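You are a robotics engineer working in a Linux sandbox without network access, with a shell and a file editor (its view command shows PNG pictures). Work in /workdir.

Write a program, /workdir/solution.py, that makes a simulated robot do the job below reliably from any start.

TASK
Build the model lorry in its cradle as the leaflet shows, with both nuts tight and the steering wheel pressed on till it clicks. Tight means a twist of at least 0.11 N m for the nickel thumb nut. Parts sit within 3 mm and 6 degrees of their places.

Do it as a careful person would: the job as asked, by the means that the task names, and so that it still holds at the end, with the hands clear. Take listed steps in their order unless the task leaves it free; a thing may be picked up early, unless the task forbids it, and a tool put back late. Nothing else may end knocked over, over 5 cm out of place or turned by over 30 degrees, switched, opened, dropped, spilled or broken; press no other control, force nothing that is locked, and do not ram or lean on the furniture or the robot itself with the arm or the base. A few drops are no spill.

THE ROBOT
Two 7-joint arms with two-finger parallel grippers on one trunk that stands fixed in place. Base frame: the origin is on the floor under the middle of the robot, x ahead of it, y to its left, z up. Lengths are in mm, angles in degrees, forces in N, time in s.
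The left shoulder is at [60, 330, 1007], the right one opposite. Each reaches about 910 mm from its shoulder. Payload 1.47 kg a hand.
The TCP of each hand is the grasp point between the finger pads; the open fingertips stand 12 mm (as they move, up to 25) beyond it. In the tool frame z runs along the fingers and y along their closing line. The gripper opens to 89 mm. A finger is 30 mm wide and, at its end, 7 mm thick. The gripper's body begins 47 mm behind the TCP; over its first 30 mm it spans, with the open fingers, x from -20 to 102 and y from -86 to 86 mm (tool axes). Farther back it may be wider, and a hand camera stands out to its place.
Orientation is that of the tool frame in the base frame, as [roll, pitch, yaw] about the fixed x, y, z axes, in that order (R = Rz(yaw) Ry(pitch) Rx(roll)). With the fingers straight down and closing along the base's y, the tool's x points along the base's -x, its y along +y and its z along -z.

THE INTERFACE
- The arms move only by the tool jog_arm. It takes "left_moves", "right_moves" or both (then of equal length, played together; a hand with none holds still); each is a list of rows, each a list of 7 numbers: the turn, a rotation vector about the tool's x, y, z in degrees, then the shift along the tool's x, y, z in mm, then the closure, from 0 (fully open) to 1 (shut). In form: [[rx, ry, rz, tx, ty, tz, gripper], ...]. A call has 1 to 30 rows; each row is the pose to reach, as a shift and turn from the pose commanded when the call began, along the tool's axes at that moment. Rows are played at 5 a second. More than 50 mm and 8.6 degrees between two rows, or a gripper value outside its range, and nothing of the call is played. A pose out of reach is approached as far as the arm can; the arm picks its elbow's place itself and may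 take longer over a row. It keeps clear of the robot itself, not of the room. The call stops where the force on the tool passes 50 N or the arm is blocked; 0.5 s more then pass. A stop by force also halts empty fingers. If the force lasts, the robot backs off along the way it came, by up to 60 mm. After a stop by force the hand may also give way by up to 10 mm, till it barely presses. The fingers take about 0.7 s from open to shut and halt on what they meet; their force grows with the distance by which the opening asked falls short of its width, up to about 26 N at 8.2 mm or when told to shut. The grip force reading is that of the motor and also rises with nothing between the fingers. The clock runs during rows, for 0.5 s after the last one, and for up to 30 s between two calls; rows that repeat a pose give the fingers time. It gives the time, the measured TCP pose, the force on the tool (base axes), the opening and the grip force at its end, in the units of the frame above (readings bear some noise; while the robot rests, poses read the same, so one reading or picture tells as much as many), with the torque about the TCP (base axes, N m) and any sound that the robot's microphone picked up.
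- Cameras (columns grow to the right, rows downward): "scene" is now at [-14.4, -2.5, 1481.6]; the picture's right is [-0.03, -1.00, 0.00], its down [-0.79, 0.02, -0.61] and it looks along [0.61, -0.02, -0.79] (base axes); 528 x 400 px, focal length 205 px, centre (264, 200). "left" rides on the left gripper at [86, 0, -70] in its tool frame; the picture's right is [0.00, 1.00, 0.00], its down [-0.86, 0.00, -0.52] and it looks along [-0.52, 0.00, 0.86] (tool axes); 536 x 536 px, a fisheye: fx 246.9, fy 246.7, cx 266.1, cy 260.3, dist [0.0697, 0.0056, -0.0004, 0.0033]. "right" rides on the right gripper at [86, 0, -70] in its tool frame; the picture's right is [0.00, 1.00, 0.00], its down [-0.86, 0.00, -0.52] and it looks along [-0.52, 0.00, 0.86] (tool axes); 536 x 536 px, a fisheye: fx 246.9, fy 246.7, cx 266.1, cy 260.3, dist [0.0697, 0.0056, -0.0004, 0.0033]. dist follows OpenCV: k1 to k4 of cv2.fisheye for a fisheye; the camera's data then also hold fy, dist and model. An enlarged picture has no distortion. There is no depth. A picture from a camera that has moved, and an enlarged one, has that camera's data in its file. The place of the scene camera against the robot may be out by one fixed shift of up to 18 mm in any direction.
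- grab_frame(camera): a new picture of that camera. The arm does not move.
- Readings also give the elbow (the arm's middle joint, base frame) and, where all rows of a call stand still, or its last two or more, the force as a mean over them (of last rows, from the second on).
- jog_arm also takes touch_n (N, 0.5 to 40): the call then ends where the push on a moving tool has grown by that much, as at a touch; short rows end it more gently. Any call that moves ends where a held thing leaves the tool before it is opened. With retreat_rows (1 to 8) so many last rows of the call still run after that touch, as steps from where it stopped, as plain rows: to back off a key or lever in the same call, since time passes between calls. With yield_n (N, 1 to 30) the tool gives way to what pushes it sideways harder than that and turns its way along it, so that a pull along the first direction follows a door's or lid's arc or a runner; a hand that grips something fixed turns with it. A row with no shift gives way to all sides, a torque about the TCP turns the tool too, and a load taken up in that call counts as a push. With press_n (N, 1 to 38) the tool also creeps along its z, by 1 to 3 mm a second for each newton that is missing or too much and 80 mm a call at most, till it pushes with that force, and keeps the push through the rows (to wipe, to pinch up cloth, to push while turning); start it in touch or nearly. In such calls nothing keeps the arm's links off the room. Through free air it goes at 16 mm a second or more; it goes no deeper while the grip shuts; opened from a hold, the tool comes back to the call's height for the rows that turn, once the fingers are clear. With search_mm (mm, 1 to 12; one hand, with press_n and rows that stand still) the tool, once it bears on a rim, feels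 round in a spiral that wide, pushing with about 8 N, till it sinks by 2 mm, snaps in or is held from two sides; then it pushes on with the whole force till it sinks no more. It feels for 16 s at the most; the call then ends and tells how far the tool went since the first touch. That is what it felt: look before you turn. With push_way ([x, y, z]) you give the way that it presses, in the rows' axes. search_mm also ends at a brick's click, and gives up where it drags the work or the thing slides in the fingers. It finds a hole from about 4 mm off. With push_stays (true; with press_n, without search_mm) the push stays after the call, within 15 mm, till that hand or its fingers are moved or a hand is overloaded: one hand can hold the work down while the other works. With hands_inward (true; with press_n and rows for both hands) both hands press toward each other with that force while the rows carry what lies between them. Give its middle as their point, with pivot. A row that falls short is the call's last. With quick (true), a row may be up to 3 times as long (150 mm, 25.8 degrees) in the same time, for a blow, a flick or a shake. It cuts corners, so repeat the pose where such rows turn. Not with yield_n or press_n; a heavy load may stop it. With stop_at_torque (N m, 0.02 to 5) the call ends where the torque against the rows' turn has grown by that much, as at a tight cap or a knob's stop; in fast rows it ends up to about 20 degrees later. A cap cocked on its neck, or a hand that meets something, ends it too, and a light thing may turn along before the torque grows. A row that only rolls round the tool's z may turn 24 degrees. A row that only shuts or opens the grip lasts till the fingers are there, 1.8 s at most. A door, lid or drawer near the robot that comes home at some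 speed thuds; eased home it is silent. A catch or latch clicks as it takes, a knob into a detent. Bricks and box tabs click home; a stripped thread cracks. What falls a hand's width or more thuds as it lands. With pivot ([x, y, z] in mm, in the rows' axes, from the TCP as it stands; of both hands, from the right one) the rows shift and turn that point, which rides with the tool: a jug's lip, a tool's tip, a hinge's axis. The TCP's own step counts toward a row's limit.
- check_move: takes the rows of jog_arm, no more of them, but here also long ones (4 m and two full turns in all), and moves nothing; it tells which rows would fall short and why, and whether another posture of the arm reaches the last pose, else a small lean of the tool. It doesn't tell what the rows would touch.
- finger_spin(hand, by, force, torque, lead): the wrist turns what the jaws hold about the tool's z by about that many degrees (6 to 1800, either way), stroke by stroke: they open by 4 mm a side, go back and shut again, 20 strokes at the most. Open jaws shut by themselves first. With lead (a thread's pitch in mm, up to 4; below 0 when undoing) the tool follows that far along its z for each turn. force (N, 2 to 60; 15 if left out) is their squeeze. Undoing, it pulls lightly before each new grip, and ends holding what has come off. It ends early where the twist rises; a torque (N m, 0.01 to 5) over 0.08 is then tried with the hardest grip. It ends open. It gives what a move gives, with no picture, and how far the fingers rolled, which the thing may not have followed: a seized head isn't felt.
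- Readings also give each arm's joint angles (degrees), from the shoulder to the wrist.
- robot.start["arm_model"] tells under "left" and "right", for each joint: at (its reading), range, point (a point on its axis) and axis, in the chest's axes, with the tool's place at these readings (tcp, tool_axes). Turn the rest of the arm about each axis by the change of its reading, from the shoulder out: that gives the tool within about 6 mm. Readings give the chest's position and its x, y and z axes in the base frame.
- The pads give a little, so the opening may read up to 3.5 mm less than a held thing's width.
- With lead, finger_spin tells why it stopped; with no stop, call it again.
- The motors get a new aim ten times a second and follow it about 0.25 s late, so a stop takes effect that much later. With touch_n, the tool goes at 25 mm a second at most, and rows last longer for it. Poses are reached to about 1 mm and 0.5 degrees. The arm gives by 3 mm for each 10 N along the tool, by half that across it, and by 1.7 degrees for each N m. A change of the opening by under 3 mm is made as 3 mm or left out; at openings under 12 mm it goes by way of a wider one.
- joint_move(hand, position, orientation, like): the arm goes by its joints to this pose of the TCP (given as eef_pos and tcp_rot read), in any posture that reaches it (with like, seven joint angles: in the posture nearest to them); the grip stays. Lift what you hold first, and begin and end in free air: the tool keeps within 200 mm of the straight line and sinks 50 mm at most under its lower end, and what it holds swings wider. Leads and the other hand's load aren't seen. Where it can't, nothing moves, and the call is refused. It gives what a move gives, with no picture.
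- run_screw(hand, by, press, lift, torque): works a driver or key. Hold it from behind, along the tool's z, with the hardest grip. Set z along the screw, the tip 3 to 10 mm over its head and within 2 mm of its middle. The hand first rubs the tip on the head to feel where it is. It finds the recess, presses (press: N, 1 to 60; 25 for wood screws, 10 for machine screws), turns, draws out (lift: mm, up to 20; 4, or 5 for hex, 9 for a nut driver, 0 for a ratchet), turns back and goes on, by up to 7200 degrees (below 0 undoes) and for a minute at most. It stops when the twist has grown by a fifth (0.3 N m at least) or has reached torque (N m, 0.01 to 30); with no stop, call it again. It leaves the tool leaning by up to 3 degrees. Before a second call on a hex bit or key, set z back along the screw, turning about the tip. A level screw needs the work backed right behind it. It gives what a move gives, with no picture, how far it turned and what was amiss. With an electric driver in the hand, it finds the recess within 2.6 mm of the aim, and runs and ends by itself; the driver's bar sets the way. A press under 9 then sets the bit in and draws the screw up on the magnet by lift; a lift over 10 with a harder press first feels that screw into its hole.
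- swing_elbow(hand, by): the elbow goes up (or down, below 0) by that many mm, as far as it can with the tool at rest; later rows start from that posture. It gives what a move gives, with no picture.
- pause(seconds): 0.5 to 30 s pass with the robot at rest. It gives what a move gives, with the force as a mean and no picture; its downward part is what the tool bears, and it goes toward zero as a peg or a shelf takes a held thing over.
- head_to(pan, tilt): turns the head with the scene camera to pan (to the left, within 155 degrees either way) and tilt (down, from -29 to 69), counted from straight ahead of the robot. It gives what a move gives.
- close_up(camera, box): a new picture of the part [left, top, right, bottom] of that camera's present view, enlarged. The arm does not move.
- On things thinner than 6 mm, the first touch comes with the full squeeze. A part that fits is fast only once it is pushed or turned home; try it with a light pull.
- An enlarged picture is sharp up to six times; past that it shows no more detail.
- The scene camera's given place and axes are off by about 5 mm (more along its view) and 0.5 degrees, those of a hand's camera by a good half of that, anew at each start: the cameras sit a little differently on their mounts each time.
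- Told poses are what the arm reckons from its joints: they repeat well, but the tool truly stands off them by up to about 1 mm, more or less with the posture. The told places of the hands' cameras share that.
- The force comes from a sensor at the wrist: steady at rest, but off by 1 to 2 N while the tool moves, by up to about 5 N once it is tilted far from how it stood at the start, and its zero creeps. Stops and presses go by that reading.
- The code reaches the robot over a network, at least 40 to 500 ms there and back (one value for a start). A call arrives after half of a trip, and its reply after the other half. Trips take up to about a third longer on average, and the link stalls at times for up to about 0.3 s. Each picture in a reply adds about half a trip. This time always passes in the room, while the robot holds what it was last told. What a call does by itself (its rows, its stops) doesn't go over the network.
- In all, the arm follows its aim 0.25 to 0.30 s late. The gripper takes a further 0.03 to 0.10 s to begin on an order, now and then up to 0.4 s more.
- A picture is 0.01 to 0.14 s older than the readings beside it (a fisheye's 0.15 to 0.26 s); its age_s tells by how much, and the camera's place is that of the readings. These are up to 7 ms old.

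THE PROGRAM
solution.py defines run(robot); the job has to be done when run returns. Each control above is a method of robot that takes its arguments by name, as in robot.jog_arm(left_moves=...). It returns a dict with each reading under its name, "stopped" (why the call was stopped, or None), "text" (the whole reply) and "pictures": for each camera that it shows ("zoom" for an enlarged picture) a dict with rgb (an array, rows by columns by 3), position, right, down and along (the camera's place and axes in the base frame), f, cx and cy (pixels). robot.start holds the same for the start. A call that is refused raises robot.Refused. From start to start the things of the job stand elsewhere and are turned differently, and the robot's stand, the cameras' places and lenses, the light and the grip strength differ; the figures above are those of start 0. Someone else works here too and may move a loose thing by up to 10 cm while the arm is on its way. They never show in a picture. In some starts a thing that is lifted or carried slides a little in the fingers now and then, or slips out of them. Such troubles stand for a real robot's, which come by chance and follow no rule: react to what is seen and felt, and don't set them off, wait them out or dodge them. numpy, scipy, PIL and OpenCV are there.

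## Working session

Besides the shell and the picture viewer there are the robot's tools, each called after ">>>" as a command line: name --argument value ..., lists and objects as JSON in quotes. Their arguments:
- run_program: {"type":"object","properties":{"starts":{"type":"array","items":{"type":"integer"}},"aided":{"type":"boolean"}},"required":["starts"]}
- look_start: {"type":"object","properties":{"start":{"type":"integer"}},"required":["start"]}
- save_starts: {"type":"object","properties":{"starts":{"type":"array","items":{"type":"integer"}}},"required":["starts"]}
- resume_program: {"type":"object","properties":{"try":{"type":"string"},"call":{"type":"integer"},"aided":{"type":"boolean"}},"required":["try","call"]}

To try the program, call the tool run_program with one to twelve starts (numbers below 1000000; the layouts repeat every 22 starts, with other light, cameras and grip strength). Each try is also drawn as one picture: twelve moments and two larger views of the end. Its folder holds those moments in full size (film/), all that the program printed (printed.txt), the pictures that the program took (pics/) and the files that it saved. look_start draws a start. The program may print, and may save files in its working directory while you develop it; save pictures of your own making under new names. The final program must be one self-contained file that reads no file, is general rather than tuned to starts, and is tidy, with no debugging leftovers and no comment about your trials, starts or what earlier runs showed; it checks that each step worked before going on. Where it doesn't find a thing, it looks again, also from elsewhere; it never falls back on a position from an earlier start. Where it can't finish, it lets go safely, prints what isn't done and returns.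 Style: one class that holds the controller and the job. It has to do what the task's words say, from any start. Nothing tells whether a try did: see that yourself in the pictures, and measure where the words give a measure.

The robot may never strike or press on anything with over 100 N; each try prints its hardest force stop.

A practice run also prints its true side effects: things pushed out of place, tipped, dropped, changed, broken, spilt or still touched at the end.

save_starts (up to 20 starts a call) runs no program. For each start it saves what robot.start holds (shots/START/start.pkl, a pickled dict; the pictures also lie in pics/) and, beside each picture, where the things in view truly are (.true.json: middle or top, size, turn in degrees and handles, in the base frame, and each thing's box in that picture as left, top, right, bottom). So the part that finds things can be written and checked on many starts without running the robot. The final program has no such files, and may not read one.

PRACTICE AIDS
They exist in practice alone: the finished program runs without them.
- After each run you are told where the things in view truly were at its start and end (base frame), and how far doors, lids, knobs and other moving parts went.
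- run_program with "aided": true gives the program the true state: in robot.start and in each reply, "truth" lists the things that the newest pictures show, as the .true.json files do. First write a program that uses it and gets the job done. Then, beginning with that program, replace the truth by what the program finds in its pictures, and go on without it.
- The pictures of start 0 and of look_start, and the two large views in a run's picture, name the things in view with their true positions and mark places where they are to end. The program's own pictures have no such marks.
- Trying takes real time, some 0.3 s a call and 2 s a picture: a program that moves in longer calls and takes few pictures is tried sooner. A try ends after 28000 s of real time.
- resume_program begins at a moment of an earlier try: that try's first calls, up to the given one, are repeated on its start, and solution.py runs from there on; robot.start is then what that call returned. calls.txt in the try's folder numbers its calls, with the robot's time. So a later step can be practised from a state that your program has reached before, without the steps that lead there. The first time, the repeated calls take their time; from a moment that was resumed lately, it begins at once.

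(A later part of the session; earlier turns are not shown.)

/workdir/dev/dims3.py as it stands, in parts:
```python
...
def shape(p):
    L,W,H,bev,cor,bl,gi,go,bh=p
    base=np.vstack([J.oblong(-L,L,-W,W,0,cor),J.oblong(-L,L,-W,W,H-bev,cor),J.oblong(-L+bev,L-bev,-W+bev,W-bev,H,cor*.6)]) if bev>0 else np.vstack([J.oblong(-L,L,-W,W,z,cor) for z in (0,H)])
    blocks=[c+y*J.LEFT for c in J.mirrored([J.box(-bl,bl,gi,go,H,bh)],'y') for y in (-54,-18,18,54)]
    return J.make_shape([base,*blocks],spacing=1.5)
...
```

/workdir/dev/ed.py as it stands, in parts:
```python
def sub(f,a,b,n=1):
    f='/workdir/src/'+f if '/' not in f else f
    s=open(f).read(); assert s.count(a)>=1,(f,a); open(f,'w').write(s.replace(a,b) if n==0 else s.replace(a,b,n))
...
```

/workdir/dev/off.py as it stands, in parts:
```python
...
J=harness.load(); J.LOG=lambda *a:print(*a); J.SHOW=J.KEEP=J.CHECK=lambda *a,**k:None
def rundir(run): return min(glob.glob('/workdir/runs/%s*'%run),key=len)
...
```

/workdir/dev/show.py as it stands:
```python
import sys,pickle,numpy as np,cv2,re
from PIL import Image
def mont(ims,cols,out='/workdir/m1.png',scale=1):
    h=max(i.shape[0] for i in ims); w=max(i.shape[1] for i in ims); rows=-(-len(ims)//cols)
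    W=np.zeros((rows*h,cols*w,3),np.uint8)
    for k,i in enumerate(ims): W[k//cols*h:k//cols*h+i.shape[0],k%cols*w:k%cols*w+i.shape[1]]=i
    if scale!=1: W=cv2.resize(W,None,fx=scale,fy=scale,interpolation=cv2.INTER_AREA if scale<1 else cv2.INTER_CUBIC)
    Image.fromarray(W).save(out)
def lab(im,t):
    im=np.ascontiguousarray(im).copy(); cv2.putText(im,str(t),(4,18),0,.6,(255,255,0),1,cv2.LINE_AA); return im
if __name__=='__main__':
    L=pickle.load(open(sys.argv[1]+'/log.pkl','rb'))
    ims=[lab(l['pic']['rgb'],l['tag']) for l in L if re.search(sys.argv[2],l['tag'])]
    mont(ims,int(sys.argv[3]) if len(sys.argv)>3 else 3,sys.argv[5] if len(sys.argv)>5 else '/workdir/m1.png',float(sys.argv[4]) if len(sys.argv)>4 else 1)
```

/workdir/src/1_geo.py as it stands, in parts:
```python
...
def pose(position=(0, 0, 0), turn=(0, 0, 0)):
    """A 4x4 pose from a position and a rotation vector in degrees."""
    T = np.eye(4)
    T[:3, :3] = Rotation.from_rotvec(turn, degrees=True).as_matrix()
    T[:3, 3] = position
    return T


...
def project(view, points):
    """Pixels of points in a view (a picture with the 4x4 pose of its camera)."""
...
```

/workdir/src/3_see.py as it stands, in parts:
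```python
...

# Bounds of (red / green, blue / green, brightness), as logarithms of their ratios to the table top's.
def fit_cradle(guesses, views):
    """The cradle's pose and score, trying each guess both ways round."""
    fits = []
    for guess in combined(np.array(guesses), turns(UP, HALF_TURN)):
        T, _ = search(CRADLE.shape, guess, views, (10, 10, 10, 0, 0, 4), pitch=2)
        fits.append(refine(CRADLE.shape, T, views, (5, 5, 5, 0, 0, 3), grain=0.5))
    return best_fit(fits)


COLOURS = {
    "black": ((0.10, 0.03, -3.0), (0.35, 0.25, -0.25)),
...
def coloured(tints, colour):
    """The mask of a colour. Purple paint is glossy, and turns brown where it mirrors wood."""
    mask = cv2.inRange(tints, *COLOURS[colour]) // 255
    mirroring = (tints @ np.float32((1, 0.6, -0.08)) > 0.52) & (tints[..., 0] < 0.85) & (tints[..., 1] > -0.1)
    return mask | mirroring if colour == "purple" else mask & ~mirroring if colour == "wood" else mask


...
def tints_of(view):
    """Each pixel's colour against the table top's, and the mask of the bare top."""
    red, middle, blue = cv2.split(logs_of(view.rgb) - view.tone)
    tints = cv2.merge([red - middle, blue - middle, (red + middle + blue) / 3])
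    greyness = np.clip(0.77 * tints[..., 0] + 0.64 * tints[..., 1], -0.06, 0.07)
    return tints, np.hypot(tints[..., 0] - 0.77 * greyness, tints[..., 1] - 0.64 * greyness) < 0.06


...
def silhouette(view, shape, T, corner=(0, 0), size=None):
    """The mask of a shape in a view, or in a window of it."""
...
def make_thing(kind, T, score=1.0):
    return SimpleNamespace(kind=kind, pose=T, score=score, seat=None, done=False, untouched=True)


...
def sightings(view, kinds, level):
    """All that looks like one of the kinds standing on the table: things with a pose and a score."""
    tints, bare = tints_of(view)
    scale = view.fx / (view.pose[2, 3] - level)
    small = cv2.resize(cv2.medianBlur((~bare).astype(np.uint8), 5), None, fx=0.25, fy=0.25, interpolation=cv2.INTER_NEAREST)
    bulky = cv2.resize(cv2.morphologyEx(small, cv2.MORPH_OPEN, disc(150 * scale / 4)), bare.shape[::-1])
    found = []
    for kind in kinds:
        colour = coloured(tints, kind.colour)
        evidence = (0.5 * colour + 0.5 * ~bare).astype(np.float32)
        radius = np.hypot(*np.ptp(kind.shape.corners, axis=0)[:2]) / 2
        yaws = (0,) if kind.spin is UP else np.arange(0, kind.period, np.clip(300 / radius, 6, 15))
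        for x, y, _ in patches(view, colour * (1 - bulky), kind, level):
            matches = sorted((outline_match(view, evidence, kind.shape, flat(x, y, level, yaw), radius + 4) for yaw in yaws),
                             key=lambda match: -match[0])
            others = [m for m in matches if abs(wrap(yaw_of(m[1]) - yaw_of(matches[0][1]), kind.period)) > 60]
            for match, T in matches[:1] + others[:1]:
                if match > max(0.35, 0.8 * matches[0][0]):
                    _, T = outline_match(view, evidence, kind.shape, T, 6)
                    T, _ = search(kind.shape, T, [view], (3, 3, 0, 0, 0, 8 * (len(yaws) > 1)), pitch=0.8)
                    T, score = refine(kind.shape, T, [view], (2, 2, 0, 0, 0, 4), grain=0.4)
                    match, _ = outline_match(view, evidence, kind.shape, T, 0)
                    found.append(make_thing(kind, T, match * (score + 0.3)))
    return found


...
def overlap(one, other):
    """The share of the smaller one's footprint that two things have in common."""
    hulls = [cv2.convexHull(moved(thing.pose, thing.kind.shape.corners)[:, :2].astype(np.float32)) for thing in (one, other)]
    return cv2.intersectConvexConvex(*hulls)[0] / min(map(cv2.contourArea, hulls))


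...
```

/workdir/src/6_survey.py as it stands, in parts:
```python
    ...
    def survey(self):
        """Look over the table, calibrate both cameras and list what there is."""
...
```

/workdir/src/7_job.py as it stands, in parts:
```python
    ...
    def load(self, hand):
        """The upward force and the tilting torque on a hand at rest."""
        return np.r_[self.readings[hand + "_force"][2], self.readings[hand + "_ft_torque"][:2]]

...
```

```bash
cd /workdir && cat src/7_job.py | sed -n 361,700p
```

```text
        return left

    def release(self, hand, clear, wider=0):
        """Open the jaws a little, or as much wider as there is room for, and draw the hand up."""
        thing, tool, opening = self.held, self.tool(hand), opening_for(self.width(hand))
        thing.pose, self.held = tool @ inverse(thing.grip), None
        for extra in range(wider, 0, -6):
            boxes = hand_boxes(opening, opening + extra)
            if lowest_of(tool, boxes) > min(self.level + 1, lowest_of(tool, hand_boxes(opening, opening))) - 0.3 \
                    and clearance(tool, boxes, np.vstack([self.cloud(thing), self.others])) > 3:
                opening += extra
                break
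        self.set_jaws(hand, opening)
        self.follow(hand, [flat(*clear * way_out(tool)) @ self.tool(hand)])

    def set_down(self, hand, place, height=18):
        """Put the held thing on the table, by touch from a height. Unless it stands upright then, it has to be found anew."""
        thing = self.held
        self.travel(hand, flat(z=height) @ place @ thing.grip)
        self.descend(hand, (place @ thing.grip)[2, 3] - 14, self.load(hand))
        self.release(hand, 35, 24)
        if tilt_of(thing.pose[:3, 2]) < 3 and abs(thing.pose[2, 3] - self.level) < 3 and thing.kind not in BOARDS:
            thing.pose = flat(*thing.pose[:2, 3], self.level, yaw_of(thing.pose))
        else:
            self.forget(thing)

    def put_aside(self, hand):
        """Put the held thing down on a free spot, tilted as it is."""
        thing, tool = self.held, self.tool(hand)
        tools = []
        for spot in self.free_spots(thing, tool[:3, 3]):
            swung = flat(yaw=self.bearing(hand, spot) - self.bearing(hand, tool[:3, 3])) @ tool
            place = swung @ inverse(thing.grip)
            lowest = min(moved(place, thing.kind.shape.corners)[:, 2].min(), lowest_of(swung, self.bulk(hand, 0)[:-1]))
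            tools.append(flat(*spot - np.r_[moved(place, thing.kind.middle)[:2], lowest]) @ swung)
        tool = min(tools, key=lambda tool: strain_of(self.shoulder[hand], tool) > 9)
        self.set_down(hand, self.within_reach(hand, tool) @ inverse(thing.grip), 18 + thing.kind.size / 4)

    def insert(self, step, plan, seat, doubt):
        """Bring the held thing over its seat by sight and lower it there; gives the way that is left."""
        hand, thing = plan.hand, self.held

        def aim(height):
            return flat(z=height) @ self.seat_pose(step, seat) @ plan.turn @ thing.grip

        def look():
            views.append(self.picture(hand, moved(flat(z=step.entry / 2) @ self.seat_pose(step, seat), thing.kind.middle), 160))
            if not self.look_in_hand(hand, views[-1], doubt=doubt):
                raise Setback("the %s is not seen in the fingers" % thing.kind.name)
            views[-1].screens.append((thing.kind.shape, thing.pose))
            self.look_at_lorry(step, views)
            LOG('error', (aim(0) - views[-1].tool)[:2, 3], turn_of(aim(0) @ inverse(views[-1].tool)))

        views = []
        back = -45 * flat(yaw=yaw_of(aim(0)))[:3, 0]
        self.travel(hand, self.raised_clear(hand, flat(*back) @ aim(step.entry + 5)))
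        look()
        self.travel(hand, aim(step.entry + 5))
        for _ in range(3):
            look()
            self.follow(hand, [aim(step.entry + 3)])
            if np.less(gap_between(aim(step.entry + 4), views[-1].tool), (3.5, 2)).all():
                break
        if abs(aim(0) - self.tool(hand))[:2, 3].max() > 0.6:
            self.follow(hand, [aim(step.entry + 3)])
        LOG('hover', (aim(0) - self.tool(hand))[:2, 3], turn_of(aim(0) @ inverse(self.tool(hand))))
        CHECK(locals())
        left = self.lower(hand, aim(step.rest + 0.3))
        LOG('down', round(left, 1), (self.tool(hand) - aim(0))[:3, 3])
        return left

    def fit_in(self, step, plan, seat):
        """Get the held thing onto its seat, or at least well into what guides it there."""
        for attempt in range(3):
            left = self.insert(step, plan, seat, attempt > 0)
            if left < 2 or (attempt == 2 and left < min(step.entry - 4, 7)):
                return
            self.follow(plan.hand, [flat(z=step.entry + 5) @ self.tool(plan.hand)])
        raise Setback("the %s does not go onto its seat" % plan.thing.kind.name)

    def place(self, step, plan, seat):
        hand, thing = plan.hand, self.held
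        self.fit_in(step, plan, seat)
        self.release(hand, step.entry + 15)
        seen = self.seen_on_seat(step, thing, seat, hand, step.rest)
        if seen is None:
            self.forget(thing)
        if not seen:
            raise Setback("the %s is not home" % thing.kind.name)
        self.settle(step, thing, seat)

    def holder_steps(self, board):
        """Steps that stand a board in a free slot of the holder: upright or, unless it stands there already, on its end."""
        if board.kind not in BOARDS or not self.of_kind(HOLDER):
            return []
        holder, length = self.of_kind(HOLDER)[0], board.kind.shape.corners[:, 0].max()
        others = self.cloud(board, holder)
        slots = [flat(0, y, 4) for _, y in BOARDS_IN_HOLDER if np.linalg.norm(others - moved(holder.pose, (0, y, 12)), axis=1).min() > 12]
        standing = abs(board.pose[2, 1]) < 0.2 and self.in_holder(board)
        ways = [np.eye(4), pose((-14, 0, length), 90 * LEFT)][:2 - standing]
        return [make_step(board.kind, (HOLDER,), [slot @ way for slot in slots], 8) for way in ways if slots]

    def stand_in_holder(self, board):
        """Stand a board in the holder, from where its faces can be taken; tells whether there was a way to."""
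        for step in self.holder_steps(board):
            plan = self.plan(board, self.goals_of(step))
            if plan is not None:
                plan = self.pick(plan)
                self.fit_in(step, plan, step.seats[plan.goal])
                self.release(plan.hand, 40)
                self.forget(board)
                return True
        return False

    # ------------------------------------------------------------ fastening

    def press_on(self, step, wheel):
        """Press the steering wheel that stands on its column down with the fingertips till it clicks."""
        hand = self.nearest_hand(wheel.pose[:3, 3])
        bearing = self.bearing(hand, wheel.pose[:3, 3])
        yaw = bearing + wrap(yaw_of(self.cradle.pose) + 90 - bearing, 180)

        def aim(height):
            return tool_pose(moved(self.seat_pose(step, wheel.seat), (0, 0, 9 + tip_of(7) + height)), yaw)

        self.travel(hand, aim(25), 7)
        self.look_at_lorry(step, [self.picture(hand, wheel.pose[:3, 3], 150)])
        self.follow(hand, [aim(9)], touch_n=3)
        touched, clicked = not self.follow(hand, [aim(-2)], step=1, touch_n=2), False
        LOG('touch', (self.tool(hand) - aim(0))[:3, 3])
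        for force in (16, 24, 32):
            if touched and not clicked:
                self.play(hand, [self.tool(hand)] * 10, press_n=force)
                LOG('press', force, self.readings.get("heard"), (self.tool(hand) - aim(0))[:3, 3])
                clicked = "snap" in self.readings["heard"]
        self.follow(hand, [flat(z=20) @ self.tool(hand), aim(30)])
        self.set_jaws(hand, 30)
        if clicked:
            self.look_at_lorry(step, [self.picture(hand, wheel.pose[:3, 3], 150)])
        elif not (touched and self.seen_on_seat(step, wheel, wheel.seat, hand, -1)):
            self.forget(wheel)
            raise Setback("the steering wheel does not click home")
        wheel.done = True

    def roll(self, hand, angle, opening, step=22.0, sink=0, **options):
        """Set the jaws, then turn the hand about its own axis; tells whether it went all the way."""
        self.opening[hand] = opening
        rows = [[0, 0, float(turn), 0, 0, sink * (turn != 0), 1 - opening / FULL_OPENING]
                for turn in np.linspace(0, angle, int(abs(angle) / step) + 2).tolist()]
        return not self.call("jog_arm", **{hand + "_moves": rows}, **options)["stopped"]

    def screw_down(self, step, nut):
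        """Run a nut that stands on its stud down stroke by stroke, and turn it on till it resists a test twist."""
        hand = min(HANDS, key=lambda hand: stretch_of(self.shoulder[hand], tool_pose(nut.pose[:3, 3], 0)))

        def aim(height, yaw):
            return tool_pose(self.seat_pose(step, nut.seat)[:3, 3] + (tip_of(20) + height) * UP, yaw)

        def stroke(angle, height, **options):
            self.roll(hand, -140 - SENSE[hand] * self.joints(hand)[6], 25)
            self.follow(hand, [aim(floor + height, yaw_of(self.tool(hand)))])
            return self.roll(hand, angle, 0, **options)

        yaw = self.bearing(hand, nut.pose[:3, 3]) + 130
        self.travel(hand, aim(27, yaw), 26)
        self.look_at_lorry(step, [self.picture(hand, nut.pose[:3, 3], 150)])
        self.follow(hand, [aim(22, yaw)])
        if not self.follow(hand, [aim(3, yaw)], step=3, touch_n=3):
            raise Setback("the fingers met something beside a nut")
        self.follow(hand, [aim(-2, yaw)], step=1, touch_n=2)
        floor, tight = (self.tool(hand) - aim(0, yaw))[2, 3], False
        LOG('floor', floor)
        self.follow(hand, [aim(floor + 2, yaw)])
        for _ in range(14):
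            if not stroke(280, 2, sink=1, stop_at_torque=0.06):
                stroke(60, 1, step=3, stop_at_torque=FIRM_TWIST)
                tight = not stroke(45, 1, step=3, stop_at_torque=TEST_TWIST)
            if tight or self.width(hand) < 15:
                break
        self.set_jaws(hand, 25)
        self.follow(hand, [flat(z=25) @ self.tool(hand)])
        seen = self.seen_on_seat(step, nut, nut.seat, hand, 0 if tight else step.rest - 3)
        if tight and seen is not False:
            self.settle(step, nut, nut.seat)
            nut.done = True
        elif not tight and not seen:
            nut.seat = None
            if seen is None:
                self.forget(nut)
            raise Setback("a nut does not take the thread")

    # ------------------------------------------------------------ the job

    def retrieve(self, step, seats):
        """Find a missing thing of a step. It may have fallen onto its seat, or have knocked something off."""
        thing, number = self.look_for(step.kind), RANK[step.kind.name]
        for seat in seats:
            if sits(step.kind, thing.pose, flat(z=step.rest) @ self.seat_pose(step, seat)):
                return self.settle(step, thing, seat)
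        return self.inspect(LEAFLET[max(number - 2, 0):number])

    def drag_out(self, thing):
        """Draw a thing that no hold suits towards the open; it has to be found anew."""
        found = self.plan_drag(thing)
        if found is not None:
            hand, tool, shift = found
            self.travel(hand, flat(z=15) @ tool, 0)
            if not self.follow(hand, [flat(z=-6) @ tool], step=1.5, touch_n=2):
                self.follow(hand, [flat(*shift) @ self.tool(hand)], step=4, press_n=3, push_way=(-tool[2, :3]).tolist())
            self.follow(hand, [flat(z=25) @ self.tool(hand)])
        self.forget(thing)
        if found is None:
            raise Setback("no hold suits the " + thing.kind.name)

    def carry_out(self, plan, thing):
        """Take a thing to the free spot that a plan names; with no plan, drag it some way."""
        if plan is None:
            return self.drag_out(thing)
        plan = self.pick(plan)
        return self.set_down(plan.hand, plan.goals[plan.goal] @ plan.turn)

    def in_the_way(self, thing):
        return thing.seat is None and not thing.untouched and overlap(thing, self.cradle) > 0.3

    def advance(self):
        """Do the next thing that the leaflet needs."""
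        step = next(step for step in LEAFLET if self.undone(step))
        kind = step.kind
        if self.held is not None:
            return self.put_aside(self.busy_hand)
        for thing in self.things:
            if thing.seat is not None and not thing.done:
                return (self.screw_down if kind is NUT else self.press_on)(step, thing)
            if thing.kind is not kind and self.in_the_way(thing):
                spots = self.free_spots(thing, thing.pose[:3, 3])
                return self.carry_out(self.plan_removal(thing, thing.pose[None], spots), thing)
        loose = [thing for thing in self.of_kind(kind) if thing.seat is None]
        seats = [seat for seat in step.seats if not any(seat is thing.seat for thing in self.things)]
        goals = [self.seat_pose(step, seat) for seat in seats]
        if kind in BOARDS and not loose and self.missing(HOLDER) and self.searches % 3 < 2:
            return self.look_for(HOLDER)
        if self.missing(kind) and (self.last_seen is not None or not loose):
            return self.retrieve(step, seats)
        loose = [thing for thing in loose if self.in_the_way(thing)] or sorted(loose, key=lambda thing: thing.untouched)
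        plans = list(filter(None, (self.plan(thing, goals) for thing in loose)))
        if plans:
            plan = self.pick(min(plans, key=lambda plan: (not plan.thing.untouched, plan.cost)))
            return self.place(step, plan, seats[plan.goal])
        if kind in BOARDS and self.missing(HOLDER):
            return self.look_for(HOLDER)
        if not any(map(self.stand_in_holder, loose)):
            plans = (self.plan_stopover(thing, [goals, *map(self.goals_of, self.holder_steps(thing))]) for thing in loose)
            self.carry_out(next(filter(None, plans), None), loose[0])
        return None

    def recover(self):
        """After a setback: put down what is still held, and get the hand up."""
        hand = self.busy_hand
        for _ in range(3 * (hand is not None)):
            try:
                self.follow(hand, [self.within_reach(hand, flat(z=30) @ self.tool(hand))])
                if self.held is not None:
                    self.put_aside(hand)
                return
            except Setback as setback:
                print("Setback: %s." % setback)
                LOG('SETBACK', setback)

    def undone(self, step):
        return len(step.seats) - sum(thing.done for thing in self.of_kind(step.kind))

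    def persist(self, action, finished, tries):
        """Repeat an action till it is finished, recovering from setbacks."""
        for _ in range(tries):
            if finished():
                return
            CHECK()
            try:
                action()
            except Setback as setback:
                print("Setback: %s." % setback)
                LOG('SETBACK', setback)
                self.recover()
        if not finished():
            raise Setback("too many setbacks")

    def build(self):
        self.persist(self.survey, lambda: len(self.free_top), 3)
        for number, step in enumerate(LEAFLET, 1):
            self.persist(self.advance, lambda: not any(map(self.undone, LEAFLET[:number])), 8 * len(step.seats) + 16)

    def withdraw(self):
        """Let go of what is held, and take the hands away."""
        try:
            self.recover()
            if self.busy_hand is not None:
                self.park(self.busy_hand)
        except Setback as setback:
            print("The hands could not be cleared: %s." % setback)

    def run(self):
        try:
            self.build()
        except Setback as setback:
            print("Giving up: %s." % setback)
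        self.withdraw()
        left = ["%d x %s" % (self.undone(step), step.kind.name) for step in LEAFLET if self.undone(step)]
        print("Not done: %s." % ", ".join(left) if left else "The lorry is built.")
        LOG('FINISHED', left)


def run(robot):
    LorryBuilder(robot).run()
```

```bash
cd /workdir && cat dev/off.py; cat dev/col0.py; cat > dev/nutsw.py <<'E'
from off import *
import glob,sys
for f in sorted(glob.glob('/workdir/runs/*/survey.pkl'))[-int(sys.argv[1]):]:
    try: views,C=pickle.load(open(f,'rb'))
    except Exception as e: print(f,e); continue
    V=[v for h,v in views][1::2]
    F=[(x,v) for v in V for x in J.sightings(v,[J.NUT,J.STEERING_WHEEL],C[2,3])]
    groups=[]
    for x,v in sorted(F,key=lambda a:-a[0].score):
        if x.score<0.38: continue
        sil=J.silhouette(v,x.kind.shape,x.pose)>0
        t=J.tints_of(v)[0]
        d='%s%.2f(n%.2f b%.2f)'%(x.kind.name[0].upper(),x.score,J.coloured(t,'nickel')[sil].mean(),J.coloured(t,'black')[sil].mean())
        for g in groups:
            if np.linalg.norm(g[0]-x.pose[:2,3])<12: g[1].append(d); break
        else: groups.append((x.pose[:2,3],[d]))
    print(f.split('/')[-2])
    for g in groups[:6]: print('   ',g[0].round(),' '.join(g[1][:5]))
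E
cd dev && python3 nutsw.py 8
```

```text
import sys,pickle,glob,types,time,cv2; sys.path.insert(0,'/workdir/dev')
import harness,numpy as np
from show import mont,lab
J=harness.load(); J.LOG=lambda *a:print(*a); J.SHOW=J.KEEP=J.CHECK=lambda *a,**k:None
def rundir(run): return min(glob.glob('/workdir/runs/%s*'%run),key=len)
def state(run,call):
    st,extra=harness.restore(J,rundir(run)+'/state_%03d.pkl'%call)
    b=J.LorryBuilder.__new__(J.LorryBuilder); vars(b).update(st); harness.upgrade(J,b); return b,types.SimpleNamespace(**extra)
def dbg(run,pat): return [pickle.load(open(f,'rb')) for f in sorted(glob.glob(rundir(run)+'/dbg/'+pat+'*.pkl'))]
def draw(view,items,screens=(),col=(255,0,255)):
    im=view.rgb.copy()
    for sh,T in items:
        for u in J.visible_edges(sh,T,view,screens,600).pixels: cv2.circle(im,tuple(np.round(u*8).astype(int)),6,col,-1,cv2.LINE_AA,3)
    return im
import sys; sys.path.insert(0,'/workdir/dev')
import harness,pickle,numpy as np,cv2
from ortho0 import truth
from show import mont,lab
J=harness.load()
K={'wheel set':J.WHEEL_SET,'lorry chassis':J.CHASSIS,'brass radiator':J.RADIATOR,'teal bonnet':J.BONNET,'red seat':J.SEAT,'cream cab':J.CAB,'teal cab roof':J.ROOF,'load bed':J.BED,'side board':J.SIDE_BOARD,'end board':J.END_BOARD,'steering wheel':J.STEERING_WHEEL,'nickel thumb nut':J.NUT}
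def things(s): return [(K[t['name']],J.flat(*t['centre'][:2],744 if 'board' in t['name'] else 740,t['yaw']+180)) for t in truth(s) if t['name'] in K]
def sil(sh,T,v):
    m=np.zeros(v.rgb.shape[:2],np.uint8)
    for so in sh.solids: cv2.fillConvexPoly(m,cv2.convexHull(np.round(J.project(v,J.moved(T,so))).astype(np.int32)),1)
    return m
if __name__=='__main__':
  import collections; D=collections.defaultdict(list)
  for s in (5,6,7,12,20,2,15,17):
    views,C=pickle.load(open(f'dev/survey{s}.pkl','rb'))
    for h,f,v in views:
        hsv=cv2.cvtColor(v.rgb,cv2.COLOR_RGB2HSV); g=(hsv[...,0]>50)&(hsv[...,0]<82)&(hsv[...,1]>35)&(hsv[...,2]>40)
        L=np.log(cv2.blur(v.rgb,(3,3)).astype(np.float32)+15); ref=np.median(L[g],0); L-=ref; F=np.stack([L[...,0]-L[...,1],L[...,2]-L[...,1],L.mean(2)],-1)
        D['ref'].append(np.array([[ref[0]-ref[1],ref[2]-ref[1],ref.mean()]])); D['table'].append(F[cv2.erode(g.astype(np.uint8),np.ones((9,9)))>0][::200])
        for k,T in things(s)+[(J.CRADLE,C)]:
            m=cv2.erode(sil(k.shape,T,v),np.ones((3,3)))>0
            if m.sum()>100: x=F[m]; D[k.name].append(x[np.random.choice(len(x),300)])
  ims=[]
  for k,v in D.items():
    x=np.vstack(v); H=np.histogram2d(x[:,1],x[:,0],bins=(200,260),range=((-1,1),(-1,1.6)))[0]; H=np.log1p(H); H=(H/H.max()*255).astype(np.uint8)
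    im=cv2.applyColorMap(H,cv2.COLORMAP_TURBO)[...,::-1].copy(); im[H==0]=0
    for a in range(0,260,20): im[::2,a]=90 if a!=100 else 255
    for a in range(0,200,20): im[a,::2]=90 if a!=100 else 255
    ims.append(lab(im,k)); print(k,np.percentile(x,(10,50,90),axis=0).T.round(2).tolist())
  mont(ims,5,scale=1.2)
057_start130
    [629.  63.] N1.00(n0.95 b0.03) N0.83(n0.81 b0.05) N0.76(n0.91 b0.01) N0.54(n0.72 b0.03) S0.42(n0.95 b0.05)
    [ 460. -236.] N0.96(n1.00 b0.00) N0.78(n0.83 b0.05) N0.76(n0.89 b0.05)
    [567. 179.] S0.80(n0.00 b0.87) N0.56(n0.71 b0.01)
    [532. 111.] N0.49(n0.80 b0.00) N0.40(n0.63 b0.01) N0.39(n0.64 b0.02)
    [ 533. -121.] N0.48(n0.76 b0.00) N0.47(n0.75 b0.01) N0.44(n0.73 b0.00) N0.41(n0.73 b0.00)
    [644. -51.] S0.44(n0.00 b0.68)
060_start110
    [ 610. -307.] N0.93(n0.97 b0.02) N0.79(n0.84 b0.01)
    [ 676. -283.] N0.84(n0.98 b0.01) N0.67(n0.80 b0.02)
    [512. -78.] S0.75(n0.05 b0.71) S0.70(n0.00 b0.75) S0.62(n0.26 b0.46) N0.51(n0.25 b0.44) S0.40(n0.41 b0.46)
    [508.  31.] N0.51(n0.72 b0.07) N0.41(n0.62 b0.03)
    [ 674. -132.] N0.48(n0.74 b0.00) N0.44(n0.67 b0.00) N0.42(n0.75 b0.01)
    [463. 114.] S0.40(n0.00 b0.66)
060_start111
    [748. 113.] N1.01(n0.95 b0.04) N0.77(n0.76 b0.07) N0.75(n0.86 b0.03) S0.44(n0.94 b0.05)
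    [527. 229.] N0.86(n0.83 b0.03) N0.81(n0.80 b0.06) N0.80(n0.90 b0.05) N0.80(n0.72 b0.14) S0.40(n0.87 b0.10)
    [446. 187.] S0.80(n0.00 b0.85) S0.65(n0.38 b0.38) N0.63(n0.36 b0.36) N0.56(n0.47 b0.14) S0.48(n0.59 b0.18)
    [548. 438.] S0.53(n0.00 b0.93)
    [509. 170.] N0.51(n0.72 b0.02) N0.41(n0.62 b0.03) N0.38(n0.59 b0.04)
    [677.   6.] N0.48(n0.81 b0.00) N0.46(n0.70 b0.00) N0.46(n0.67 b0.01) N0.40(n0.74 b0.00)
060_start114
    [ 541. -356.] N0.93(n0.97 b0.03) N0.84(n0.86 b0.04) N0.74(n0.74 b0.05) N0.72(n0.79 b0.00)
    [ 435. -707.] N0.88(n0.83 b0.02) N0.85(n0.91 b0.02)
    [280. -55.] S0.84(n0.03 b0.83)
    [ 432. -469.] N0.49(n0.77 b0.00) N0.44(n0.77 b0.00) N0.40(n0.70 b0.03) N0.40(n0.72 b0.02)
    [ 432. -238.] N0.48(n0.79 b0.00) N0.41(n0.63 b0.02)
    [ 295. -187.] S0.42(n0.00 b0.68)
060_start118
    [572.  51.] N0.93(n0.98 b0.02) N0.79(n0.84 b0.02)
    [483. -96.] N0.83(n0.88 b0.02) N0.74(n0.94 b0.03) N0.73(n0.85 b0.02) N0.73(n0.87 b0.02)
    [313. 174.] S0.73(n0.00 b0.78) S0.57(n0.62 b0.25) N0.52(n0.49 b0.22)
    [482. -72.] N0.49(n0.71 b0.00) N0.42(n0.69 b0.00)
    [487. 161.] N0.47(n0.76 b0.00) N0.47(n0.74 b0.01) N0.39(n0.64 b0.00)
    [578. 182.] S0.42(n0.00 b0.67)
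060_start120
    [249. -97.] N0.69(n0.85 b0.03) S0.40(n0.00 b0.74)
    [ 570. -316.] N0.66(n0.85 b0.00) N0.54(n0.98 b0.02)
    [ 324. -567.] N0.64(n0.99 b0.00)
    [ 431. -187.] N0.45(n0.81 b0.00) N0.41(n0.69 b0.01)
    [ 432. -418.] N0.43(n0.76 b0.00) N0.41(n0.77 b0.00) N0.40(n0.76 b0.00)
060_start123
    [ 270. -635.] N1.05(n0.97 b0.02)
    [ 598. -589.] N1.05(n0.95 b0.04) N0.49(n0.67 b0.05)
    [ 553. -212.] S0.88(n0.00 b0.84) S0.86(n0.00 b0.86) S0.82(n0.00 b0.85) N0.57(n0.51 b0.12) S0.48(n0.58 b0.13)
    [ 433. -470.] N0.51(n0.74 b0.00) N0.45(n0.70 b0.00) N0.45(n0.68 b0.02) N0.42(n0.67 b0.00)
    [ 432. -237.] N0.50(n0.74 b0.00) N0.42(n0.63 b0.01)
    [ 238. -130.] S0.45(n0.00 b0.65) S0.44(n0.00 b0.61)
060_start125
    [ 614. -277.] N1.04(n0.96 b0.03)
    [ 445. -313.] N1.03(n0.96 b0.03) N0.94(n0.94 b0.03)
    [565.  96.] S0.84(n0.00 b0.82) N0.51(n0.61 b0.05)
    [ 431. -123.] N0.50(n0.74 b0.01) N0.47(n0.71 b0.01) N0.47(n0.73 b0.00) N0.42(n0.72 b0.00)
    [433. 111.] N0.49(n0.81 b0.00) N0.40(n0.62 b0.01) N0.40(n0.62 b0.01) N0.38(n0.73 b0.00)
    [ 374. -138.] S0.47(n0.00 b0.67) S0.42(n0.00 b0.62)
```

```bash
cd /workdir/dev && cat > crop.py <<'E'
from off import *
ims=[]
for a in sys.argv[1:]:
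    run,x,y=a.split(':'); views,C=pickle.load(open(rundir(run)+'/survey.pkl','rb'))
    p=np.array([float(x),float(y),C[2,3]+5])
    for h,v in views[1::2]:
        u=J.project(v,[p])[0]
        if 20<u[0]<v.rgb.shape[1]-20 and 20<u[1]<v.rgb.shape[0]-20:
            im=cv2.getRectSubPix(v.rgb,(50,50),tuple(map(float,u))); ims.append(lab(cv2.resize(im,(200,200),interpolation=cv2.INTER_CUBIC),a[-14:]))
mont(ims,6)
E
python3 crop.py 060_start120:249:-97 060_start120:570:-316 060_start120:324:-567 060_start111:446:187 060_start118:313:174 057_start130:567:179; ls -la ../m1.png m1.png
```

```text
-rw-r--r-- 1 agent agent 312420 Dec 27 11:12 ../m1.pngls: cannot access 'm1.png': No such file or directory
```

View /workdir/m1.png

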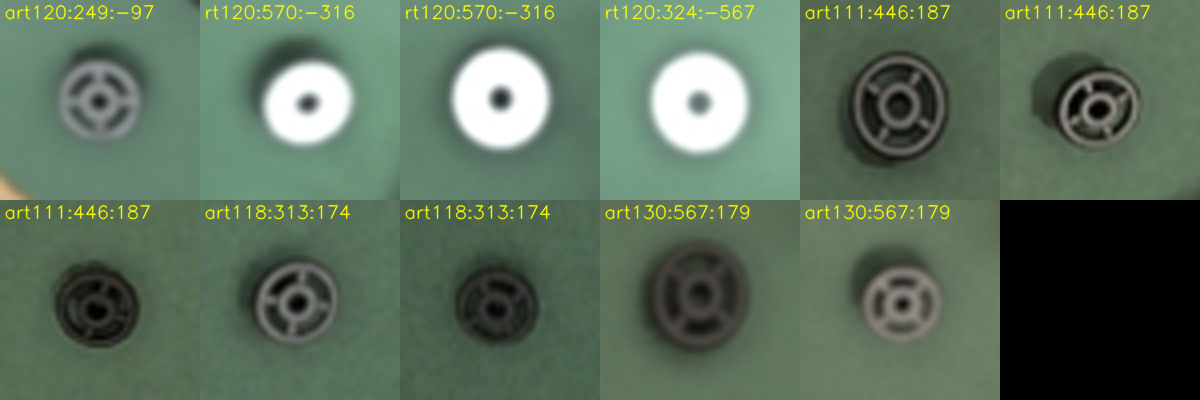

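```bash
cd /workdir/dev && cat > nutsw2.py <<'E'
from off import *
import glob,sys,multiprocessing as mp
def one(f):
    try: views,C=pickle.load(open(f,'rb'))
    except Exception as e: return None
    try:
        V=[v for h,v in views][1::2]
        F=[(x,v) for v in V for x in J.sightings(v,[J.NUT,J.STEERING_WHEEL],C[2,3])]
    except Exception as e: return None
    groups=[]
    for x,v in sorted(F,key=lambda a:-a[0].score):
        if x.score<0.45 or J.overlap(x,J.make_thing(J.CRADLE,C))>0.3: continue
        sil=J.silhouette(v,x.kind.shape,x.pose)>0
        t=J.tints_of(v)[0]
        d='%s%.2f(%.2f)'%(x.kind.name[0].upper(),x.score,np.percentile(t[...,2][sil],60))
        for g in groups:
            if np.linalg.norm(g[0]-x.pose[:2,3])<12: g[1].append(d); break
        else: groups.append((x.pose[:2,3],[d]))
    return f.split('/')[-2]+' '+' | '.join(' '.join(g[1][:4]) for g in groups[:3])
fs=sorted(glob.glob('/workdir/runs/*/survey.pkl')); seen={}
for f in fs: seen[f.split('/')[-2].split('_')[1]]=f
with mp.Pool(2) as p:
    for r in p.map(one,list(seen.values())):
        if r: print(r)
E
python3 nutsw2.py
```

```text
047_start7 N0.90(0.62) N0.79(0.53) N0.59(0.57) | N0.74(0.62) N0.66(0.49) | S0.73(-0.72) S0.53(-0.23)
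047_start8 N1.00(0.84) N0.81(0.44) | N0.87(0.78) N0.87(0.78) N0.80(0.84) N0.77(0.66) | S0.82(-0.61) S0.60(0.04) N0.59(-0.04)
045_start1 N1.03(0.71) N0.86(0.55) N0.80(0.45) | N0.84(0.44) N0.84(0.71) N0.84(0.96) N0.82(0.22) | S0.84(-0.82) N0.65(-0.15) S0.60(-0.15) S0.51(-0.03)
054_start2 N0.96(0.82) N0.80(0.84) N0.77(0.63) | N0.88(0.71) N0.76(0.70) | S0.61(-0.23) N0.53(-0.23)
054_start20 N0.99(0.86) N0.84(0.45) N0.75(0.87) N0.60(0.59) | N0.99(0.75) N0.79(0.79) N0.78(0.77) | S0.83(-0.36) N0.55(0.16)
045_start6 N0.85(0.80) N0.60(0.39) | N0.77(0.79) N0.69(0.64) N0.56(0.64) | S0.75(-0.58) S0.74(-0.46) N0.60(-0.04) S0.52(-0.05)
047_start10 N0.83(0.76) | N0.82(0.78) N0.72(1.07) | S0.71(-0.71) S0.59(0.10) N0.54(0.02)
054_start4 N0.89(0.54) N0.85(0.73) | N0.84(0.58) N0.71(0.81) N0.66(0.38) N0.64(1.08) | S0.67(-0.41)
047_start11 N0.98(0.93) N0.84(0.68) N0.83(0.79) | S0.92(-0.50) S0.83(-0.58) N0.63(-0.12) S0.51(-0.11) | N0.89(0.82) N0.88(0.68) N0.82(0.92)
047_start13 N0.97(0.84) | N0.96(0.73) | S0.84(-0.72) S0.84(-0.62) S0.55(-0.56) N0.53(0.07)
054_start14 N0.91(0.56) N0.85(0.71) | S0.87(-0.73) S0.77(-0.33) | N0.86(0.70) N0.67(0.76)
054_start17 N0.95(0.73) | S0.90(-0.77) S0.74(-0.69) S0.55(-0.05) N0.52(-0.11) | N0.77(0.64) N0.76(0.81)
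054_start18 N0.97(0.74) N0.72(0.80) | N0.92(0.70) N0.90(0.81) | S0.75(-0.50) S0.64(-0.22) N0.46(-0.23)
054_start19 N0.86(0.60) N0.81(0.68) | S0.79(-0.56) S0.73(-0.59) N0.63(-0.03) S0.58(-0.03) | N0.76(0.60)
054_start21 S0.87(-0.50) S0.78(-0.78) | N0.86(0.83) N0.67(0.35) | N0.85(0.72) N0.75(0.79)
057_start113 N0.73(0.83) N0.69(0.76) | S0.67(-0.44) | N0.65(0.43) N0.64(1.06) N0.61(0.78) N0.50(0.47)
057_start115 N0.91(0.36) N0.68(0.61) | N0.85(0.56) N0.81(0.36) | S0.48(-0.57)
057_start119 N0.88(0.64) N0.84(0.74) | N0.83(0.76) N0.69(0.36) | S0.71(-0.45) N0.51(0.01) S0.47(0.06)
057_start121 N0.96(0.94) N0.83(0.66) N0.82(0.79) | N0.91(0.84) N0.88(0.66) N0.77(0.92) | S0.86(-0.50) S0.83(-0.59) N0.60(-0.13) S0.56(-0.14)
057_start126 N0.86(0.77) N0.75(0.40) | S0.85(-0.40) S0.75(-0.86) N0.54(0.09) | N0.75(0.78) N0.58(0.72)
057_start130 N1.00(0.86) N0.83(0.43) N0.76(0.98) N0.54(0.53) | N0.96(0.77) N0.78(0.81) N0.76(0.72) | S0.80(-0.42) N0.56(0.24)
060_start110 N0.93(0.72) N0.79(0.84) | N0.84(0.72) N0.67(0.85) | S0.75(-0.34) S0.70(-0.73) S0.62(-0.23) N0.51(-0.23)
060_start111 N1.01(0.85) N0.77(0.42) N0.75(0.54) | N0.86(0.69) N0.81(0.55) N0.80(1.10) N0.80(0.13) | S0.80(-0.77) S0.65(-0.19) N0.63(-0.19) N0.56(0.01)
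060_start114 N0.93(0.68) N0.84(0.47) N0.74(0.40) N0.72(1.04) | N0.88(0.50) N0.85(0.62) | S0.84(-0.35)
060_start118 N0.93(0.97) N0.79(0.52) | N0.83(0.89) N0.74(0.84) N0.73(0.96) N0.73(0.69) | S0.73(-0.61) S0.57(0.00) N0.52(-0.08)
060_start120 N0.69(0.15) | N0.66(0.84) N0.54(0.57) | N0.64(0.46)
060_start123 N1.05(0.67) | N1.05(0.82) N0.49(0.85) | S0.88(-0.57) S0.86(-0.63) S0.82(-0.71) N0.57(0.07)
060_start125 N1.04(0.71) | N1.03(0.77) N0.94(0.71) | S0.84(-0.46) N0.51(0.06)
```

```bash
cd /workdir/dev && python3 - <<'E'
from ed import *
f='../src/3_see.py'
sub(f,'''        colour = coloured(tints, kind.colour)
        evidence = (0.5''','''        colour = coloured(tints, kind.colour)
        if kind is NUT:
            colour = colour * (tints[..., 2] > 0.22)  # a nut's top shines; the steering wheel's may glint grey
        evidence = (0.5''')
# move the misplaced comment back to its table
sub(f,'''# Bounds of (red / green, blue / green, brightness), as logarithms of their ratios to the table top's.
def fit_cradle''','''def fit_cradle''')
sub(f,'''COLOURS = {''','''# Bounds of (red / green, blue / green, brightness), as logarithms of their ratios to the table top's.
COLOURS = {''')
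E
cat ed.py; sed -i 's/x.score<0.45/x.score<0.38/' nutsw2.py; python3 nutsw2.py
```

```text
def sub(f,a,b,n=1):
    f='/workdir/src/'+f if '/' not in f else f
    s=open(f).read(); assert s.count(a)>=1,(f,a); open(f,'w').write(s.replace(a,b) if n==0 else s.replace(a,b,n))
def cut(f,start,end,new):
    f='/workdir/src/'+f if '/' not in f else f
    s=open(f).read(); i=s.index(start); j=s.index(end,i) if end else len(s); open(f,'w').write(s[:i]+new+s[j:])
047_start7 N0.88(0.62) N0.75(0.53) N0.57(0.57) | N0.73(0.62) N0.61(0.49) | S0.73(-0.72) S0.53(-0.23)
047_start8 N0.99(0.84) N0.77(0.44) | N0.85(0.78) N0.77(0.84) N0.76(0.66) N0.73(0.69) | S0.82(-0.61) S0.60(0.04)
045_start1 N1.01(0.71) N0.82(0.55) N0.75(0.45) | S0.84(-0.82) S0.60(-0.15) S0.51(-0.03) | N0.82(0.71) N0.81(0.96) N0.77(0.44) N0.67(0.22)
054_start2 N0.93(0.82) N0.79(0.84) N0.75(0.63) | N0.86(0.71) N0.75(0.70) | S0.61(-0.23)
054_start20 N0.98(0.75) N0.76(0.79) N0.73(0.77) | N0.95(0.86) N0.79(0.45) N0.73(0.87) N0.58(0.59) | S0.83(-0.36)
045_start6 N0.88(0.80) N0.56(0.39) | N0.83(0.79) N0.66(0.64) N0.54(0.64) | S0.75(-0.58) S0.74(-0.46) S0.52(-0.05)
047_start10 N0.87(0.78) N0.72(1.07) | N0.87(0.76) | S0.71(-0.71) S0.59(0.10)
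054_start4 N0.86(0.54) N0.82(0.73) | N0.80(0.58) N0.73(0.81) N0.64(1.08) N0.60(0.38) | S0.67(-0.41)
047_start11 N0.94(0.93) N0.82(0.68) N0.81(0.79) | S0.92(-0.50) S0.83(-0.58) S0.51(-0.11) | N0.86(0.82) N0.85(0.68) N0.80(0.92)
047_start13 N0.99(0.84) | N0.96(0.73) | S0.84(-0.72) S0.84(-0.62) S0.55(-0.56) S0.49(0.14)
054_start14 S0.87(-0.73) S0.77(-0.33) | N0.85(0.56) N0.81(0.71) | N0.84(0.70) N0.63(0.76)
054_start17 N0.94(0.73) | S0.90(-0.77) S0.74(-0.69) S0.55(-0.05) S0.50(-0.67) | N0.74(0.64) N0.73(0.81)
054_start18 N0.94(0.74) N0.70(0.79) | N0.89(0.70) N0.87(0.81) | S0.75(-0.50) S0.64(-0.22)
054_start19 N0.83(0.60) N0.78(0.68) | S0.79(-0.56) S0.73(-0.59) S0.58(-0.03) | N0.73(0.60)
054_start21 N0.90(0.83) N0.62(0.35) | S0.87(-0.50) S0.78(-0.78) | N0.86(0.72) N0.73(0.79)
057_start113 N0.76(0.76) N0.71(0.83) | S0.67(-0.44) | N0.66(0.78) N0.64(1.06) N0.61(0.43) N0.47(0.47)
057_start115 N0.85(0.36) N0.64(0.61) | N0.82(0.56) N0.73(0.36) | S0.48(-0.57)
057_start119 N0.86(0.64) N0.80(0.74) | N0.85(0.76) N0.64(0.36) S0.40(0.38) | S0.71(-0.45) S0.47(0.06)
057_start121 N0.94(0.94) N0.80(0.66) N0.80(0.79) | N0.88(0.84) N0.86(0.66) N0.75(0.92) N0.43(0.63) | S0.86(-0.50) S0.83(-0.59) S0.56(-0.14)
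057_start126 N0.88(0.77) N0.69(0.40) | S0.85(-0.40) S0.75(-0.86) S0.40(-0.71) | N0.72(0.78) N0.55(0.72)
057_start130 N0.97(0.86) N0.77(0.43) N0.73(0.98) N0.50(0.53) | N0.95(0.77) N0.76(0.81) N0.73(0.72) | S0.80(-0.42) N0.44(0.24)
060_start110 N0.90(0.72) N0.75(0.84) | N0.90(0.72) N0.64(0.85) | S0.75(-0.34) S0.70(-0.73) S0.62(-0.23) S0.40(-0.17)
060_start111 N0.99(0.85) N0.74(0.42) N0.72(0.54) S0.44(0.43) | N0.84(0.69) N0.77(0.55) N0.77(1.10) S0.40(0.13) | S0.80(-0.77) S0.65(-0.19) S0.48(0.06)
060_start114 N0.94(0.68) N0.80(0.47) N0.71(1.04) N0.68(0.40) | N0.84(0.50) N0.82(0.62) | S0.84(-0.35)
060_start118 N0.93(0.97) N0.76(0.52) | N0.80(0.89) N0.74(0.69) N0.73(0.84) N0.70(0.96) | S0.73(-0.61) S0.57(0.00)
060_start120 N0.69(0.46) | N0.64(0.84) N0.60(0.57) | S0.40(-0.69)
060_start123 N1.05(0.82) N0.47(0.85) | N1.03(0.67) | S0.88(-0.57) S0.86(-0.63) S0.82(-0.71) S0.48(0.08)
060_start125 N1.03(0.71) | N1.03(0.77) N0.90(0.71) | S0.84(-0.46)
```

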